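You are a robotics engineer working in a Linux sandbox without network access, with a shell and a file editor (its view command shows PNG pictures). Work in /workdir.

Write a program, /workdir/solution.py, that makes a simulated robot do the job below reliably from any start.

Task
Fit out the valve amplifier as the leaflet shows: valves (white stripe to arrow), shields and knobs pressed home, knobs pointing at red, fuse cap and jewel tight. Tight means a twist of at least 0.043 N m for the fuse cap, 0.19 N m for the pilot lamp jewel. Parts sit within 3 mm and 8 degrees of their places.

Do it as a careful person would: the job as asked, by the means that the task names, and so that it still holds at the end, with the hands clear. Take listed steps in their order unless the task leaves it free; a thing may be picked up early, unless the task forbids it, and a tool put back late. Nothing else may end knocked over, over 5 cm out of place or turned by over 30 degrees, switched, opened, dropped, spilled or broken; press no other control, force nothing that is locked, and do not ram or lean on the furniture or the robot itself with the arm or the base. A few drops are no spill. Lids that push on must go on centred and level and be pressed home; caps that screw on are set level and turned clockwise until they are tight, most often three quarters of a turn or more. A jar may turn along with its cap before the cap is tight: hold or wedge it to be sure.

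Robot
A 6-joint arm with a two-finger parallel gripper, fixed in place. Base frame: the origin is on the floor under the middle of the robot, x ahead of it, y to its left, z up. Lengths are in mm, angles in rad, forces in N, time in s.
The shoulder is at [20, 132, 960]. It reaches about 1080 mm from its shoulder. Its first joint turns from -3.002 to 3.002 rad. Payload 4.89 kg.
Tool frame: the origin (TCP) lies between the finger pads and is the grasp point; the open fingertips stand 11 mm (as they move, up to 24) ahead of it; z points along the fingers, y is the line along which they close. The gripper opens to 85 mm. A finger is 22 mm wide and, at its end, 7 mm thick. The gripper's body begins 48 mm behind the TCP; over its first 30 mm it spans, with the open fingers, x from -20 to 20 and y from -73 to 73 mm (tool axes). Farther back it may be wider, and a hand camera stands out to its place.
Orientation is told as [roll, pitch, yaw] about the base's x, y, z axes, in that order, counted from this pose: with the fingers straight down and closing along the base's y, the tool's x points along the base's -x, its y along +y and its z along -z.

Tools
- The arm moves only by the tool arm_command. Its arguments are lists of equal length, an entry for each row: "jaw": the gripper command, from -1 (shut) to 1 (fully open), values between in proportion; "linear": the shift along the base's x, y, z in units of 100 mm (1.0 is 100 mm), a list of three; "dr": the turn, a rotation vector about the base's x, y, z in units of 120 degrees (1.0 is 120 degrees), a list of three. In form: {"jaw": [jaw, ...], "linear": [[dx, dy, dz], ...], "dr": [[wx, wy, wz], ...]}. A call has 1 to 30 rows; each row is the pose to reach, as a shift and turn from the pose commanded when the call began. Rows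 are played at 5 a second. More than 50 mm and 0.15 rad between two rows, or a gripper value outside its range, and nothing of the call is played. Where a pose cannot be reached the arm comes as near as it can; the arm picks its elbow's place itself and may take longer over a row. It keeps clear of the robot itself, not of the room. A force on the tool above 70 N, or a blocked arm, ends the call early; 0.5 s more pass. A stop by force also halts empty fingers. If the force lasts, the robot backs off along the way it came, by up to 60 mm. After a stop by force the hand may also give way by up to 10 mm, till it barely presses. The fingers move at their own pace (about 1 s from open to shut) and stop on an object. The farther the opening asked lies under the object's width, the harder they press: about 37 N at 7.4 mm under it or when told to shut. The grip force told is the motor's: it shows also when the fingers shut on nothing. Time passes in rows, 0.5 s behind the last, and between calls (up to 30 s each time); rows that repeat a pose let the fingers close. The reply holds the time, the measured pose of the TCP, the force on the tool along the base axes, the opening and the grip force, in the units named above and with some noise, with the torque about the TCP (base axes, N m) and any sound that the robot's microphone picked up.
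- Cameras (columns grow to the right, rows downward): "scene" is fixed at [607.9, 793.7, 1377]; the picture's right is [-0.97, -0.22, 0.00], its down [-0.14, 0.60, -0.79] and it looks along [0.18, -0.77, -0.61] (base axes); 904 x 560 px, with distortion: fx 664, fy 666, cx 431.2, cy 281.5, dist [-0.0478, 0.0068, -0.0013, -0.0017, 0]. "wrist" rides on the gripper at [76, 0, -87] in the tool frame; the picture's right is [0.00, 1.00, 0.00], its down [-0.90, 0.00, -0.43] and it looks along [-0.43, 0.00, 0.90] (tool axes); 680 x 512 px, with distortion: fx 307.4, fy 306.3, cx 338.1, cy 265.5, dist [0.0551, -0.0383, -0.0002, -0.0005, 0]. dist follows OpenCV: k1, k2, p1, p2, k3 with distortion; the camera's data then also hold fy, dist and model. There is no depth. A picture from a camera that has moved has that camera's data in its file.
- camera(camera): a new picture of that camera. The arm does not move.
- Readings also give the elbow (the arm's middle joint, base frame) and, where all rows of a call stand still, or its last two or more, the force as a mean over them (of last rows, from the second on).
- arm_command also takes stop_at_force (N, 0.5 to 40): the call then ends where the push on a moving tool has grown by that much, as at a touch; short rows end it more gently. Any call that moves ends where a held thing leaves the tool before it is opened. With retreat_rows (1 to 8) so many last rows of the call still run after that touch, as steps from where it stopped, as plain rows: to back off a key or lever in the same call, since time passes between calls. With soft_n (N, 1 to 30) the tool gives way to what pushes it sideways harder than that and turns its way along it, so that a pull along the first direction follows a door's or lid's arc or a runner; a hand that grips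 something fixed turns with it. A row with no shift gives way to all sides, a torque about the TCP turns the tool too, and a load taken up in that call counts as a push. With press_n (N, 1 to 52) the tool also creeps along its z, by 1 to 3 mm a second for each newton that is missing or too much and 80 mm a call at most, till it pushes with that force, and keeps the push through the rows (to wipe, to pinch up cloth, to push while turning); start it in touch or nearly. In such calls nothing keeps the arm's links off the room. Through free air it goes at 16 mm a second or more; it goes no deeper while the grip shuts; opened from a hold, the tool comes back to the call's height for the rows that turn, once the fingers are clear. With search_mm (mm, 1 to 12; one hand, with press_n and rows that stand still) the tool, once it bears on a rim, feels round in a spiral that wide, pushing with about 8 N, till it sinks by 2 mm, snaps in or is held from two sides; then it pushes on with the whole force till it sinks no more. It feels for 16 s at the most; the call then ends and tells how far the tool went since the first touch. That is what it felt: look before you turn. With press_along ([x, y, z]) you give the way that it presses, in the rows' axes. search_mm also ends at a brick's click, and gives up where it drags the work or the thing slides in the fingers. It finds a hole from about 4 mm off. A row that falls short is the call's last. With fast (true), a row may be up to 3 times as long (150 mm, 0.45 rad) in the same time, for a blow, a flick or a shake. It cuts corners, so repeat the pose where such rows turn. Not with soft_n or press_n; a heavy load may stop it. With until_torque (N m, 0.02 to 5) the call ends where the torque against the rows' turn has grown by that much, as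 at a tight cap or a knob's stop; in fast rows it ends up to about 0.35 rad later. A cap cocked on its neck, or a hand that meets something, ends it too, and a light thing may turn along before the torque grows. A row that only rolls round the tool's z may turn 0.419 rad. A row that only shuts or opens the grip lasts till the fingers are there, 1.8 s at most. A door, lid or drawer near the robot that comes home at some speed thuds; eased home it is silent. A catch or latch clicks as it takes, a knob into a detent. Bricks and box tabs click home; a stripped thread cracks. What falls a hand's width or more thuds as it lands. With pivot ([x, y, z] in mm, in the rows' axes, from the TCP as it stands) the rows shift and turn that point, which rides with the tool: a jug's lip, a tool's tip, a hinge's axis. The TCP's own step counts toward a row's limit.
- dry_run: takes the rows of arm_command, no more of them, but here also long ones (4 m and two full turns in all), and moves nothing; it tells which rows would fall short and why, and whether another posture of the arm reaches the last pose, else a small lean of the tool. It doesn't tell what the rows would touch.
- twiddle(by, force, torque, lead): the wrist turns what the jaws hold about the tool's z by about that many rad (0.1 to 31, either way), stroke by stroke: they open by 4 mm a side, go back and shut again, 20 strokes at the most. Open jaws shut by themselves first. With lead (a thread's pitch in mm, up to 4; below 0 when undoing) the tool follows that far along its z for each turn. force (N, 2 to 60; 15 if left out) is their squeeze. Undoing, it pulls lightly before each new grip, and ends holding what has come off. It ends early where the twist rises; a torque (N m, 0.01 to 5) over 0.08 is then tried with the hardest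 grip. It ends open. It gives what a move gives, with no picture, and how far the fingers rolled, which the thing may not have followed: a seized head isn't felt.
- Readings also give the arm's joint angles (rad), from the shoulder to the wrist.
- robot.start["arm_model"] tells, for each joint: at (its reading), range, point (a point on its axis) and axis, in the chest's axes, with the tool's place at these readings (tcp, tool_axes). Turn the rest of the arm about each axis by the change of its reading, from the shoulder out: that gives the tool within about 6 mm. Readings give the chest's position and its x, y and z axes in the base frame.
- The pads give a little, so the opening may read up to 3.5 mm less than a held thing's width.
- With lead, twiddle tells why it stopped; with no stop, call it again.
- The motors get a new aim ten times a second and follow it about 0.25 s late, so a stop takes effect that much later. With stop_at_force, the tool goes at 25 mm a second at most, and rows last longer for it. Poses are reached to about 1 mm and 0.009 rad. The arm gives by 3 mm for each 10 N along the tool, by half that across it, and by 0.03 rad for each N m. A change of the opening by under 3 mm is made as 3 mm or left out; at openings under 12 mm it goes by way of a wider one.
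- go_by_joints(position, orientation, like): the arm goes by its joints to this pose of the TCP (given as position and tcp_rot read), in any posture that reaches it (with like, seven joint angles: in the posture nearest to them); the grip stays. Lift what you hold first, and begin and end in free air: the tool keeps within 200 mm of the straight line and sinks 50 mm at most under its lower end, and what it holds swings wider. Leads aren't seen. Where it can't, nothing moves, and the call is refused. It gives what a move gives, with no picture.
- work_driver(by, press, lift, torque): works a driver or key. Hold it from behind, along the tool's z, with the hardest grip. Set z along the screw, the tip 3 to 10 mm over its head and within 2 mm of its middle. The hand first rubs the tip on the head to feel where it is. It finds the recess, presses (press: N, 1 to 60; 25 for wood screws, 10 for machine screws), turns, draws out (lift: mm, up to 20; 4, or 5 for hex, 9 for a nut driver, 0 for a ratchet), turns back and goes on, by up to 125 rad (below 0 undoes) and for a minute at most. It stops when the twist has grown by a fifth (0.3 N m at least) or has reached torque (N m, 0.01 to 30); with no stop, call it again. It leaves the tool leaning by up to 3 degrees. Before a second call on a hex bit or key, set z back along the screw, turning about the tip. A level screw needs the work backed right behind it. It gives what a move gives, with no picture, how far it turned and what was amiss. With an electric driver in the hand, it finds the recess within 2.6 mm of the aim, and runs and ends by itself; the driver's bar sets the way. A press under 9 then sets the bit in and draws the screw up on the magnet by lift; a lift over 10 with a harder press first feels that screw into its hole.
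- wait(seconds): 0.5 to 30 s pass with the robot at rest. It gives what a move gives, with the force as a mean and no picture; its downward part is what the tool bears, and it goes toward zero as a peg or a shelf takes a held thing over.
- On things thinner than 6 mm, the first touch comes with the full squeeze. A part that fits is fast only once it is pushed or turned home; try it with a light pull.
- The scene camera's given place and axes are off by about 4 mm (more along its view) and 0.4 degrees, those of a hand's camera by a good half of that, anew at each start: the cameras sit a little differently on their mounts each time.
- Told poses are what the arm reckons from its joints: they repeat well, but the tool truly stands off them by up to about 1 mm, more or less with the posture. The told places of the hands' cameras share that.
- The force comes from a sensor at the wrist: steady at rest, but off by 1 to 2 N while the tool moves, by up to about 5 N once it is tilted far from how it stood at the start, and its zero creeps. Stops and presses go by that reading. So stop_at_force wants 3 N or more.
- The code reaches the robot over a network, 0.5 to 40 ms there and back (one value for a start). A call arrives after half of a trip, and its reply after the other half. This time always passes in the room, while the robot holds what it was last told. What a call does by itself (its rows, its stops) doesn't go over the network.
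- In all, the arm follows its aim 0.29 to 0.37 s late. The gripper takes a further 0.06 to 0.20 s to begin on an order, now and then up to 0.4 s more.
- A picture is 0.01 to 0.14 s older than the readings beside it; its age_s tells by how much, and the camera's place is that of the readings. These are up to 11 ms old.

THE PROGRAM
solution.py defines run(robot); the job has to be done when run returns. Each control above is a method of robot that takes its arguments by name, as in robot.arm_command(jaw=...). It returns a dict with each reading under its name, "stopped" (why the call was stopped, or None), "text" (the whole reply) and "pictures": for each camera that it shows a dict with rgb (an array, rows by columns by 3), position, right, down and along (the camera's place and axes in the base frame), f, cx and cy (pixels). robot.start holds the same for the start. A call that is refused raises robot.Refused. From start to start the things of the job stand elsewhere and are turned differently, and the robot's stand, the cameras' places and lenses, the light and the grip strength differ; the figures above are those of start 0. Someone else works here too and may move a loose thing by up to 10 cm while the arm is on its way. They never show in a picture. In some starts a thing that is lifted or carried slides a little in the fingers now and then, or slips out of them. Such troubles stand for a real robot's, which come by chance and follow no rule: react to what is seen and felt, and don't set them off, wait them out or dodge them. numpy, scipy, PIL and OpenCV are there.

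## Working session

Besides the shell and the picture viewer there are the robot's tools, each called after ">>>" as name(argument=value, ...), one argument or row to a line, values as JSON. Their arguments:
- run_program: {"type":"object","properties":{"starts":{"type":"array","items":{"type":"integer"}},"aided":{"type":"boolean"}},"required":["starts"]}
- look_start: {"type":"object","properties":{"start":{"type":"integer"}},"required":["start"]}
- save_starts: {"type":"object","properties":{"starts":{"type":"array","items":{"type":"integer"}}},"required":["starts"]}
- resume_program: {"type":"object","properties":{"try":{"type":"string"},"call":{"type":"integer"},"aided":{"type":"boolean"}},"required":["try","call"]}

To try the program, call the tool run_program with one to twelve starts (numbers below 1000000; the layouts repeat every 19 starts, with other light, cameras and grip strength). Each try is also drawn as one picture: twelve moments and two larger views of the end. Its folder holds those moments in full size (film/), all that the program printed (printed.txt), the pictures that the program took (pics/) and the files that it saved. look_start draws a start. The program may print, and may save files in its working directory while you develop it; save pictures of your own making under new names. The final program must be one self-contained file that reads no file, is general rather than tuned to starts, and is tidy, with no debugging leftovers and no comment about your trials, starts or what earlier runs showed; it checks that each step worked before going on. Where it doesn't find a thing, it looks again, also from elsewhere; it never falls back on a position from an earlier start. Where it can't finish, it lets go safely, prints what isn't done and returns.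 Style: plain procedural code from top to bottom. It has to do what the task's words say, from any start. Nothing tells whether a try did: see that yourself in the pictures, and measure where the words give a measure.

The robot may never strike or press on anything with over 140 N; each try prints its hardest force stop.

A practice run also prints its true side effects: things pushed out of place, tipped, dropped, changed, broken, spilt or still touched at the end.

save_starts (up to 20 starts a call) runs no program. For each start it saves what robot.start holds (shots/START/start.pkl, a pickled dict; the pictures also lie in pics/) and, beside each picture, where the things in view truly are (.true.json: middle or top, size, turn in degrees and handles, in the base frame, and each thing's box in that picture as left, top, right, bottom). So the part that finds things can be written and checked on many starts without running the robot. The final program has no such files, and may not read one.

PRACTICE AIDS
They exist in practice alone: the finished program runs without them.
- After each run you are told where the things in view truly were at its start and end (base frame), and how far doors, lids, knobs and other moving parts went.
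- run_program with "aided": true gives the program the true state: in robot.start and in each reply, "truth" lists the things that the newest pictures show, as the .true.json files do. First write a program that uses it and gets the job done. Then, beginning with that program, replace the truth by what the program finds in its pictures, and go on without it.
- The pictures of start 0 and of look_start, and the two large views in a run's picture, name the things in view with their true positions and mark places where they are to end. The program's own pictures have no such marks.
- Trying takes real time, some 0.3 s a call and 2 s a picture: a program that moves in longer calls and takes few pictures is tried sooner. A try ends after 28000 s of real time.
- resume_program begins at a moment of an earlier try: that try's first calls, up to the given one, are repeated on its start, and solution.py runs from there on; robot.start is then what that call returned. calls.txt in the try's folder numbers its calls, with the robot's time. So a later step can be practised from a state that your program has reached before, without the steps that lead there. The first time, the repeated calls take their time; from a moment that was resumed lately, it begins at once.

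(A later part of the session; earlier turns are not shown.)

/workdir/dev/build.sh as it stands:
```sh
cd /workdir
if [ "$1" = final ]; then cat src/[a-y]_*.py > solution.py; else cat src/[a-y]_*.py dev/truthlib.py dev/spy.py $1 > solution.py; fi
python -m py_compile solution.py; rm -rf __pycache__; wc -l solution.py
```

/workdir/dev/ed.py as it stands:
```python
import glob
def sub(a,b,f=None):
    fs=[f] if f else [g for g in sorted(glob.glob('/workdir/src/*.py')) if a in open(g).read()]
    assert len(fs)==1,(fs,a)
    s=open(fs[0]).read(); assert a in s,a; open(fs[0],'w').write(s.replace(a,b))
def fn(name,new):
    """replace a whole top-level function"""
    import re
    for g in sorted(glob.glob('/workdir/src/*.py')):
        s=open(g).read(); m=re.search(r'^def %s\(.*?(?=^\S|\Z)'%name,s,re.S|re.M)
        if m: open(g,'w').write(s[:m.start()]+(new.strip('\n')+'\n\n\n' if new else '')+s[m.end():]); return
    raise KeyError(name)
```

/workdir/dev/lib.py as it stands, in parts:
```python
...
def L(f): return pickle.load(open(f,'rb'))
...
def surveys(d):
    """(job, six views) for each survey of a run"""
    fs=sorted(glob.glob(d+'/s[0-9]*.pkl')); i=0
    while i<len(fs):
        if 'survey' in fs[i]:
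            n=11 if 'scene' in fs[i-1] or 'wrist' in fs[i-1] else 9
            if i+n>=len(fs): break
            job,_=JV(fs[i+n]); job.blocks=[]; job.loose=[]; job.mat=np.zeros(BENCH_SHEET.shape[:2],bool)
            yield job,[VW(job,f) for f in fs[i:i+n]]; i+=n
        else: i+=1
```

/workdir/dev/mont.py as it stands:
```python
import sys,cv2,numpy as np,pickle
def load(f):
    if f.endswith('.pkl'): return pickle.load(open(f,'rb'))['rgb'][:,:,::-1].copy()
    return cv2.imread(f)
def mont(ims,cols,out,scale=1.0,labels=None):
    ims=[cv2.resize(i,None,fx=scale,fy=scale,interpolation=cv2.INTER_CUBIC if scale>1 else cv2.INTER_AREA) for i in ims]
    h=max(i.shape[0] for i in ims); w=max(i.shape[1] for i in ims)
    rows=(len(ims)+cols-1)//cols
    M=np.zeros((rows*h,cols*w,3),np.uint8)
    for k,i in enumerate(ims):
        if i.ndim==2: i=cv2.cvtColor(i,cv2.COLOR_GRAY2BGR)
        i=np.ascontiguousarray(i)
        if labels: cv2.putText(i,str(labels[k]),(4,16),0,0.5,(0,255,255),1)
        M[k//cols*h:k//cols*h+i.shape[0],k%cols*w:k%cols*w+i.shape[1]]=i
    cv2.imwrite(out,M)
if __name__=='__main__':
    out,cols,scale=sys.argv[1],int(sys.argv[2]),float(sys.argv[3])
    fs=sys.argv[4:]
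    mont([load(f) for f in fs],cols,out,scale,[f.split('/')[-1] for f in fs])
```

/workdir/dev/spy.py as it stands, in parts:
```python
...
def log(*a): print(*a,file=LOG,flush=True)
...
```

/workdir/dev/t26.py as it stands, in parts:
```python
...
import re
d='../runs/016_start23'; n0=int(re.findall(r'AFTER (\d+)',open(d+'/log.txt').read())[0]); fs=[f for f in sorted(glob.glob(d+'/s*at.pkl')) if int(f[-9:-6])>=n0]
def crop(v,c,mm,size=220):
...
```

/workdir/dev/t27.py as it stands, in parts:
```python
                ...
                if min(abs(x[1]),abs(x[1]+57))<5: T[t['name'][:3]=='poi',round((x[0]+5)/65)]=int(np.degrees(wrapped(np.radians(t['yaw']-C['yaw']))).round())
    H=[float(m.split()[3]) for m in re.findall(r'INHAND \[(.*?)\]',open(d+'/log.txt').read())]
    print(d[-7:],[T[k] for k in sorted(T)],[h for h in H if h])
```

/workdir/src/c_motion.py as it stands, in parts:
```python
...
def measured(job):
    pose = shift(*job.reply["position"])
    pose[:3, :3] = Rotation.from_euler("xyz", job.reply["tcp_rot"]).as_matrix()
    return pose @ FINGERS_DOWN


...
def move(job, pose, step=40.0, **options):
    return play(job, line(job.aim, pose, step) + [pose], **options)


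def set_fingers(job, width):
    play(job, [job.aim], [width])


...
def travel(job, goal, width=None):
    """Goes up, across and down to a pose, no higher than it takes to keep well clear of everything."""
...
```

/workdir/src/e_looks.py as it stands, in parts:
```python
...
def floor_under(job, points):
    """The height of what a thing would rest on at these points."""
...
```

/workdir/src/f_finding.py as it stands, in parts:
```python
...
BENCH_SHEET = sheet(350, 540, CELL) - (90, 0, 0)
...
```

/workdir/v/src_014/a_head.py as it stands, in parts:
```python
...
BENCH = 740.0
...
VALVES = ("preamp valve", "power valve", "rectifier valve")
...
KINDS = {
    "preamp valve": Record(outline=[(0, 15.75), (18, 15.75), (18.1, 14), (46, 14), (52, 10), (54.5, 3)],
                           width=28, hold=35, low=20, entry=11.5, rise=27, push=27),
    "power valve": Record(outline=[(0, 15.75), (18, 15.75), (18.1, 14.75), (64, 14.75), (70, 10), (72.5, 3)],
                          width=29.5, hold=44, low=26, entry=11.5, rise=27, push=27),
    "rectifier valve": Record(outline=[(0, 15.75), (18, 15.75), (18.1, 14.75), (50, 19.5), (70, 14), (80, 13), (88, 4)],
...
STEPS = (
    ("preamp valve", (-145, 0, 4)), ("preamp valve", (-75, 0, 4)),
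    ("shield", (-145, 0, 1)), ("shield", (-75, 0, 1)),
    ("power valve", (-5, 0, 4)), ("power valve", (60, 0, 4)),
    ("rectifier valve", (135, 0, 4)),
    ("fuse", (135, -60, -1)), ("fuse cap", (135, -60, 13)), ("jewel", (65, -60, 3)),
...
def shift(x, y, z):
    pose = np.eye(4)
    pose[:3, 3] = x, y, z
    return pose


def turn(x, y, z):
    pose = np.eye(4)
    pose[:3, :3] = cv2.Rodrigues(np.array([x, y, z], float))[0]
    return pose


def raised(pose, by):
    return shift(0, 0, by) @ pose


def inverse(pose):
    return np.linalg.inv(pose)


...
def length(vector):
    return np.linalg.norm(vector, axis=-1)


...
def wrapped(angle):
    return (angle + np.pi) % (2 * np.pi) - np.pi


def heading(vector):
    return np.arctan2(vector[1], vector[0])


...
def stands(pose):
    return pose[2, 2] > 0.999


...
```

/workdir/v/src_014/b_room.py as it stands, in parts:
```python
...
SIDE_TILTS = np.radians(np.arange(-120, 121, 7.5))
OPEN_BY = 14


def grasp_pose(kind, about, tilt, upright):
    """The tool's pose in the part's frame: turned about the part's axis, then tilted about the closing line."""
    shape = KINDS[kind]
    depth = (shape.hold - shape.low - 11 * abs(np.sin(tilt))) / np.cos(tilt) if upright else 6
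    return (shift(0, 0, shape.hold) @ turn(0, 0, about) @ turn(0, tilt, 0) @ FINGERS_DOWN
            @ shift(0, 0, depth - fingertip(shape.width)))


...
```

```bash
cd /workdir/dev && export OMP_NUM_THREADS=1 && cat > t29.py <<'E'
from lib import *
import re
from collections import defaultdict
D=defaultdict(list)
for d in sorted(sum([glob.glob('../runs/'+a+'*') for a in sys.argv[1:]],[])):
    lg=open(d+'/log.txt').read(); fs=sorted(glob.glob(d+'/s[0-9]*.pkl'))
    for i,f in enumerate(fs):
        if 'held' not in f: continue
        p=L(f); k,G=p['held']
        if k not in VALVES or not p['truth']: continue
        about=np.degrees(heading(G[:,1])-np.pi/2)%360; at=lg.index('PIC %d held'%int(f[-11:-8]))
        e0=re.findall(r'find_stripe.*err \[(.*?)\]',lg[:at]); e1=re.findall(r'INHAND \[(.*?)\]',lg[at:at+100])
        if not e0 or not e1: continue
        e0=float(e0[-1].split()[3]); e1=float(e1[0].split()[3]); P=p['tool']@inverse(G); e2=None
        for g in fs[i+1:]:
            t=[t for t in L(g)['truth'] if t['name']==k and length((t['centre']-P[:3,3])[:2])<10 and t['centre'][2]>815]
            if t: e2=round(np.degrees(wrapped(np.radians(t[0]['yaw'])-heading(p['known'][0][1][:,0])))); break
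        D[k,round(about)].append('%.0f>%.0f>%s(%.1f)'%(e0,e1,e2,p['opening']))
for k in sorted(D): print(k[0][:3],k[1],' '.join(D[k]))
E
python t29.py 011 014 017
```

```text
pow 40 0>1>1(28.8)
pow 50 2>2>3(28.7) -0>1>1(28.8) 0>0>0(28.9)
pow 53 2>5>5(28.8)
pow 55 4>8>8(28.9)
pow 59 0>-0>0(29.1)
pow 60 3>3>3(29.1) 2>3>3(29.2) 2>2>2(29.3) 1>1>1(29.3)
pow 63 2>5>4(29.2) 1>4>4(29.2)
pow 64 3>6>6(29.3)
pow 120 1>1>1(29.2) 2>2>1(29.2) 1>0>0(29.2) 4>3>3(29.2) 2>1>1(29.3) 1>0>0(29.2) 0>0>0(29.2) -0>-0>-1(29.2) 1>1>1(29.2) -1>-1>-1(29.3) 0>-0>0(29.2)
pow 121 -0>1>2(29.2)
pow 129 4>2>2(28.8)
pow 130 0>-0>0(28.5) -1>-2>-1(28.9) 2>2>2(28.4) 2>2>2(28.4) 3>-3>1(28.3) 2>1>2(28.3) 0>0>0(28.4) 1>0>0(28.3)
pre 40 1>2>1(27.2)
pre 58 2>0>0(27.5)
pre 59 0>-0>1(27.5)
pre 60 -0>0>0(27.5) 0>1>1(27.5)
pre 68 0>-2>-2(28.0) 3>1>2(28.1)
pre 70 1>0>0(28.0) -0>-1>-1(27.5) 1>1>1(28.1) 1>0>0(28.1) 1>1>0(28.1) 2>2>2(27.9) 0>1>1(28.1) 1>-0>0(28.1)
pre 71 0>1>0(28.1)
pre 80 -0>1>0(27.6)
pre 90 0>-0>0(28.1)
pre 95 0>5>5(28.1)
pre 100 2>2>2(27.7) 0>0>-1(27.5)
pre 110 -1>-0>0(27.5)
pre 111 0>1>1(27.7)
pre 120 1>1>0(27.6) -0>-1>-2(27.5) -0>-1>-1(27.5) -3>-7>-7(27.1) 0>-0>0(27.6) 1>-0>0(27.6) -1>-2>-2(27.7) -0>-1>0(27.5) -1>-1>-1(27.6)
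pre 130 0>0>0(27.2) -0>0>0(27.2) -2>-2>-2(27.2)
pre 140 -0>0>1(27.3)
pre 150 1>1>1(27.5) -0>-0>0(27.6) -0>-0>0(27.5)
pre 290 2>1>1(27.6)
rec 70 -0>-1>-1(38.8) 0>0>0(38.8) 1>-4>-8(38.4)
rec 72 0>2>2(38.7)
rec 120 4>4>4(38.4) 1>1>1(38.4) 1>1>1(38.4) 4>3>3(38.3) 2>2>1(38.4) -0>-0>0(38.3)
rec 121 1>2>2(38.4) 0>2>1(38.4) 2>2>2(38.4)
rec 130 -2>1>-1(38.4) -1>-1>-1(38.4) -2>-1>-1(38.4)
```

```bash
cd /workdir && grep -n "436.9\|415.3" runs/017_start36/calls.txt | cut -c1-120; cd dev; export OMP_NUM_THREADS=1; cat > mk.py <<'E'
from lib import *
# usage: mk.py pkl body.py -> x.py : a run() that restores the job as it was at that picture, then the body
p=L(sys.argv[1]); r=lambda a:'np.array(%s)'%np.round(a,6).tolist(); n=len(p['fitted']); th=p['known'][1:len(p['known'])-n]
s=f'''
def run(robot):
    job = Record(robot=robot, reply=robot.start, width=robot.start['opening'], held=None, heard="", tare=np.zeros(6), mount={r(p['mount'])},
        chassis={r(p['known'][0][1])}, bench={r(p['bench'])}, fitted=list(STEPS[:{n}]), clutter=np.zeros((0, 3)), surveys=0, in_doubt=False, pull=0, mat=np.zeros(BENCH_SHEET.shape[:2], bool))
    th=[Record(kind=k,pose=P,views=[]) for k,P in [{','.join('(%r,%s)'%(k,r(P)) for k,P in th)}]]
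    job.blocks=[t for t in th if t.kind not in KINDS]; job.loose=[t for t in th if t.kind in KINDS]
    for t in th: t.floor=BENCH if t.kind not in KINDS or not stands(t.pose) else float(floor_under(job,t.pose[:3,3]))
    job.aim = measured(job); G={r(p['held'][1]) if p['held'] else None}
    def tr(name): return [(t['centre'],t['yaw'],t['tilt']) for t in robot.camera(camera='wrist')['truth'] if t['name']==name]
'''+''.join('    '+l for l in open(sys.argv[2]))
open('x.py','w').write(s)
E
cat > b1.py <<'E'
k='rectifier valve'; goal=job.chassis@shift(135,0,4); tool=goal@G
for a in range(-15,26,4):
    T=goal@turn(0,0,np.radians(a))@G; move(job,T,step=15); set_fingers(job,0); o=job.reply['opening']; print(70+a,o,job.reply['torque'][2],tr(k)[0][1],end='; '); set_fingers(job,48)
move(job,tool); set_fingers(job,0); print()
for a in (3,6,9,12,0):
    move(job,goal@turn(0,0,np.radians(a))@G); print(a,job.reply['opening'],job.reply['torque'][2],tr(k)[0][1],end='; ')
print()
for h in (1,2,3,4,5,6,8,12):
    move(job,raised(tool,h)); print(h,job.reply['force'][2],tr(k)[0][0][2],tr(k)[0][1],'snap' in job.reply['text'],end='; ')
E
python mk.py ../runs/017_start36/s042held.pkl b1.py; sh build.sh dev/x.py
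```

```text
185:185 415.3 s arm_command
186:186 415.3 s camera
196:196 436.9 s arm_command
1507 solution.py
```

>>> resume_program(
  try="017_start36",
  call=196,
  aided=true,
)

```text
start 36: the program ran to its end; ended at 501 s after 80 calls; force stops 0; side effects: va valve4 is still touched; picture: runs/018_start36/film.png
truly, at the start (base frame, mm): amplifier chassis middle [831.0, 330.0, 801.0], turned 92.0 degrees; mains fuse middle [524.0, 249.0, 760.0], turned -78.0 degrees; preamp valve middle [614.0, 411.0, 781.0], turned -55.0 degrees; preamp valve middle [643.0, 233.0, 781.0], turned -115.0 degrees; valve shield middle [627.0, 88.0, 773.0], turned -17.0 degrees; valve shield middle [580.0, 12.0, 773.0], turned -171.0 degrees; power valve middle [687.0, 480.0, 755.0], turned 104.0 degrees; power valve middle [633.0, 292.0, 790.0], turned -40.0 degrees; rectifier valve middle [623.0, 351.0, 797.0], turned -105.0 degrees; fuse cap middle [614.0, 168.0, 748.0], turned -14.0 degrees; pilot lamp jewel middle [549.0, 79.0, 748.0], turned 16.0 degrees; pointer knob middle [625.0, 560.0, 748.0], turned 151.0 degrees; pointer knob middle [525.0, 396.0, 748.0], turned -134.0 degrees; pointer knob middle [505.0, 328.0, 748.0], turned 69.0 degrees; fuse block middle [524.0, 249.0, 748.0], turned -78.0 degrees; valve block middle [623.0, 351.0, 750.0], turned -80.0 degrees
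truly, at the end (base frame, mm): amplifier chassis middle [831.0, 330.0, 801.0], turned 92.0 degrees; mains fuse middle [524.0, 249.0, 760.0], turned -78.0 degrees; preamp valve middle [833.0, 255.0, 821.0], turned 90.0 degrees; preamp valve middle [835.0, 185.0, 821.0], turned 91.0 degrees; valve shield middle [833.0, 255.0, 829.0], turned -106.0 degrees; valve shield middle [835.0, 185.0, 829.0], turned -141.0 degrees; power valve middle [830.0, 390.0, 830.0], turned 92.0 degrees; power valve middle [831.0, 325.0, 830.0], turned 91.0 degrees; rectifier valve middle [828.0, 466.0, 840.0], turned 82.0 degrees; fuse cap middle [614.0, 168.0, 748.0], turned -14.0 degrees; pilot lamp jewel middle [549.0, 79.0, 748.0], turned 16.0 degrees; pointer knob middle [625.0, 560.0, 748.0], turned 151.0 degrees; pointer knob middle [525.0, 396.0, 748.0], turned -134.0 degrees; pointer knob middle [505.0, 328.0, 748.0], turned 69.0 degrees; valve block middle [623.0, 351.0, 750.0], turned -80.0 degrees; yellow patch plug middle [724.0, 726.0, 747.0], turned -90.0 degrees
55 38.4 0.01 83.0; 59 38.9 0.0 83.0; 63 38.4 0.01 83.0; 67 38.4 0.0 83.0; 71 38.0 -0.01 83.0; 75 38.4 0.01 83.0; 79 38.9 0.0 83.0; 83 38.4 0.01 83.0; 87 38.4 0.01 83.0; 91 38.0 0.0 83.0; 95 38.4 0.02 83.0; 
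3 38.0 0.0 85.0; 6 38.0 -0.01 88.0; 9 38.0 -0.02 91.0; 12 38.0 0.01 94.0; 0 38.0 0.0 82.0; 
1 -2.6 838.0 82.0 False; 2 -8.5 838.0 82.0 False; 3 -9.3 839.0 82.0 False; 4 1.9 840.0 82.0 False; 5 7.3 840.0 82.0 False; 6 5.4 840.0 82.0 False; 8 1.9 840.0 82.0 False; 12 -4.8 840.0 82.0 False;
```

```bash
cd /workdir && tail -9 runs/018_start36/log.txt | cut -c1-220; cd dev; cat > b1.py <<'E'
for k,x in (('power valve',60),('rectifier valve',135)):
  goal=job.chassis@shift(x,0,4); G=grasp_pose(k,np.radians(90),np.radians(5),True)
  for a in range(-36,37,3):
    T=goal@turn(0,0,np.radians(a))@G
    if a==-36: travel(job,raised(T,70),50)
    move(job,T,step=15); set_fingers(job,0); o=job.reply['opening']; print(90+a,o,end='; '); set_fingers(job,KINDS[k].width+6)
  print(tr(k))
  move(job,raised(job.aim,70))
E
python mk.py ../runs/017_start36/s042held.pkl b1.py; sh build.sh dev/x.py
```

```text
490.1 move<run 3  [826.8, 465.9, 855.2] e [-0.1, -0.2, -0.3] 0.003 F [-0.8, -1.1, -0.2] Tz 0.0 op 38.0 
492.1 move<run 2  [826.9, 465.9, 855.2] e [-0.0, -0.2, -1.3] 0.002 F [-0.5, -0.6, -2.6] Tz 0.0 op 38.0 
493.2 move<run 2  [827.0, 465.9, 855.2] e [0.1, -0.2, -2.3] 0.004 F [-0.7, -0.9, -8.5] Tz 0.0 op 38.0 
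494.4 move<run 2  [827.1, 466.0, 856.3] e [0.2, -0.1, -2.2] 0.006 F [-1.1, -0.6, -9.3] Tz 0.0 op 38.0 
496.2 move<run 2  [827.6, 466.7, 864.1] e [0.7, 0.6, 4.6] 0.004 F [0.4, -1.2, 1.9] Tz -0.01 op 38.0 
497.3 move<run 2  [827.1, 466.3, 864.0] e [0.2, 0.2, 3.5] 0.007 F [1.4, -1.2, 7.3] Tz 0.0 op 38.0 
498.5 move<run 2  [827.2, 465.9, 864.2] e [0.3, -0.2, 2.7] 0.008 F [2.0, -0.5, 5.4] Tz -0.01 op 38.0 
499.6 move<run 2  [827.2, 465.9, 864.2] e [0.3, -0.2, 0.7] 0.007 F [2.6, -0.3, 1.9] Tz -0.01 op 38.0 
500.8 move<run 2  [827.2, 465.9, 864.2] e [0.3, -0.2, -3.3] 0.007 F [3.7, 0.1, -4.8] Tz 0.01 op 38.0 
1506 solution.py
```

>>> resume_program(
  try="017_start36",
  call=196,
  aided=true,
)

```text
start 36: the program ran to its end; ended at 638 s after 156 calls; force stops 0; side effects: none; picture: runs/019_start36/film.png
truly, at the start (base frame, mm): amplifier chassis middle [831.0, 330.0, 801.0], turned 92.0 degrees; mains fuse middle [524.0, 249.0, 760.0], turned -78.0 degrees; preamp valve middle [614.0, 411.0, 781.0], turned -55.0 degrees; preamp valve middle [643.0, 233.0, 781.0], turned -115.0 degrees; valve shield middle [627.0, 88.0, 773.0], turned -17.0 degrees; valve shield middle [580.0, 12.0, 773.0], turned -171.0 degrees; power valve middle [687.0, 480.0, 755.0], turned 104.0 degrees; power valve middle [633.0, 292.0, 790.0], turned -40.0 degrees; rectifier valve middle [623.0, 351.0, 797.0], turned -105.0 degrees; fuse cap middle [614.0, 168.0, 748.0], turned -14.0 degrees; pilot lamp jewel middle [549.0, 79.0, 748.0], turned 16.0 degrees; pointer knob middle [625.0, 560.0, 748.0], turned 151.0 degrees; pointer knob middle [525.0, 396.0, 748.0], turned -134.0 degrees; pointer knob middle [505.0, 328.0, 748.0], turned 69.0 degrees; fuse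 block middle [524.0, 249.0, 748.0], turned -78.0 degrees; valve block middle [623.0, 351.0, 750.0], turned -80.0 degrees
truly, at the end (base frame, mm): amplifier chassis middle [831.0, 330.0, 801.0], turned 92.0 degrees; mains fuse middle [524.0, 249.0, 760.0], turned -78.0 degrees; preamp valve middle [833.0, 255.0, 821.0], turned 90.0 degrees; preamp valve middle [835.0, 185.0, 821.0], turned 91.0 degrees; valve shield middle [833.0, 255.0, 829.0], turned -106.0 degrees; valve shield middle [835.0, 185.0, 829.0], turned -141.0 degrees; power valve middle [829.0, 390.0, 830.0], turned 89.0 degrees; power valve middle [831.0, 325.0, 830.0], turned 91.0 degrees; rectifier valve middle [826.0, 466.0, 838.0], turned 82.0 degrees; fuse cap middle [614.0, 168.0, 748.0], turned -14.0 degrees; pilot lamp jewel middle [549.0, 79.0, 748.0], turned 16.0 degrees; pointer knob middle [625.0, 560.0, 748.0], turned 151.0 degrees; pointer knob middle [525.0, 396.0, 748.0], turned -134.0 degrees; pointer knob middle [505.0, 328.0, 748.0], turned 69.0 degrees; white patch plug middle [724.0, 626.0, 747.0], turned -90.0 degrees; valve block middle [623.0, 351.0, 750.0], turned -80.0 degrees
54 28.8; 57 28.8; 60 29.2; 63 29.2; 66 29.2; 69 29.2; 72 29.2; 75 29.2; 78 29.2; 81 29.2; 84 29.2; 87 29.7; 90 29.7; 93 29.7; 96 29.2; 99 29.2; 102 29.2; 105 29.2; 108 29.2; 111 29.2; 114 29.2; 117 29.2; 120 29.2; 123 29.2; 126 29.2; [([830.0, 391.0, 830.0], 90.0, 1), ([831.0, 325.0, 830.0], 91.0, 0)]
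54 38.4; 57 38.9; 60 38.9; 63 38.4; 66 38.4; 69 38.0; 72 38.0; 75 38.4; 78 38.9; 81 38.0; 84 38.9; 87 38.4; 90 38.0; 93 38.0; 96 38.4; 99 38.9; 102 38.9; 105 38.9; 108 38.9; 111 38.9; 114 38.9; 117 38.9; 120 38.9; 123 38.9; 126 38.9; [([826.0, 466.0, 838.0], 82.0, 2)]
```

```bash
cd /workdir/dev && cat > e3.py <<'E'
from ed import *
sub('''    shape = KINDS[kind]
    depth = (shape.hold''','''    shape = KINDS[kind]
    if kind == "rectifier valve":
        about = (np.floor(about / FACET) + 0.5) * FACET
    depth = (shape.hold''')
sub('''OPEN_BY = 14
''','''OPEN_BY = 14
# The rectifier's glass has sixteen faces, and it rolls in the fingers unless the pads lie on two of them.
FACET = np.pi / 8
''')
E
python e3.py; sh build.sh
```

```text
1493 solution.py
```

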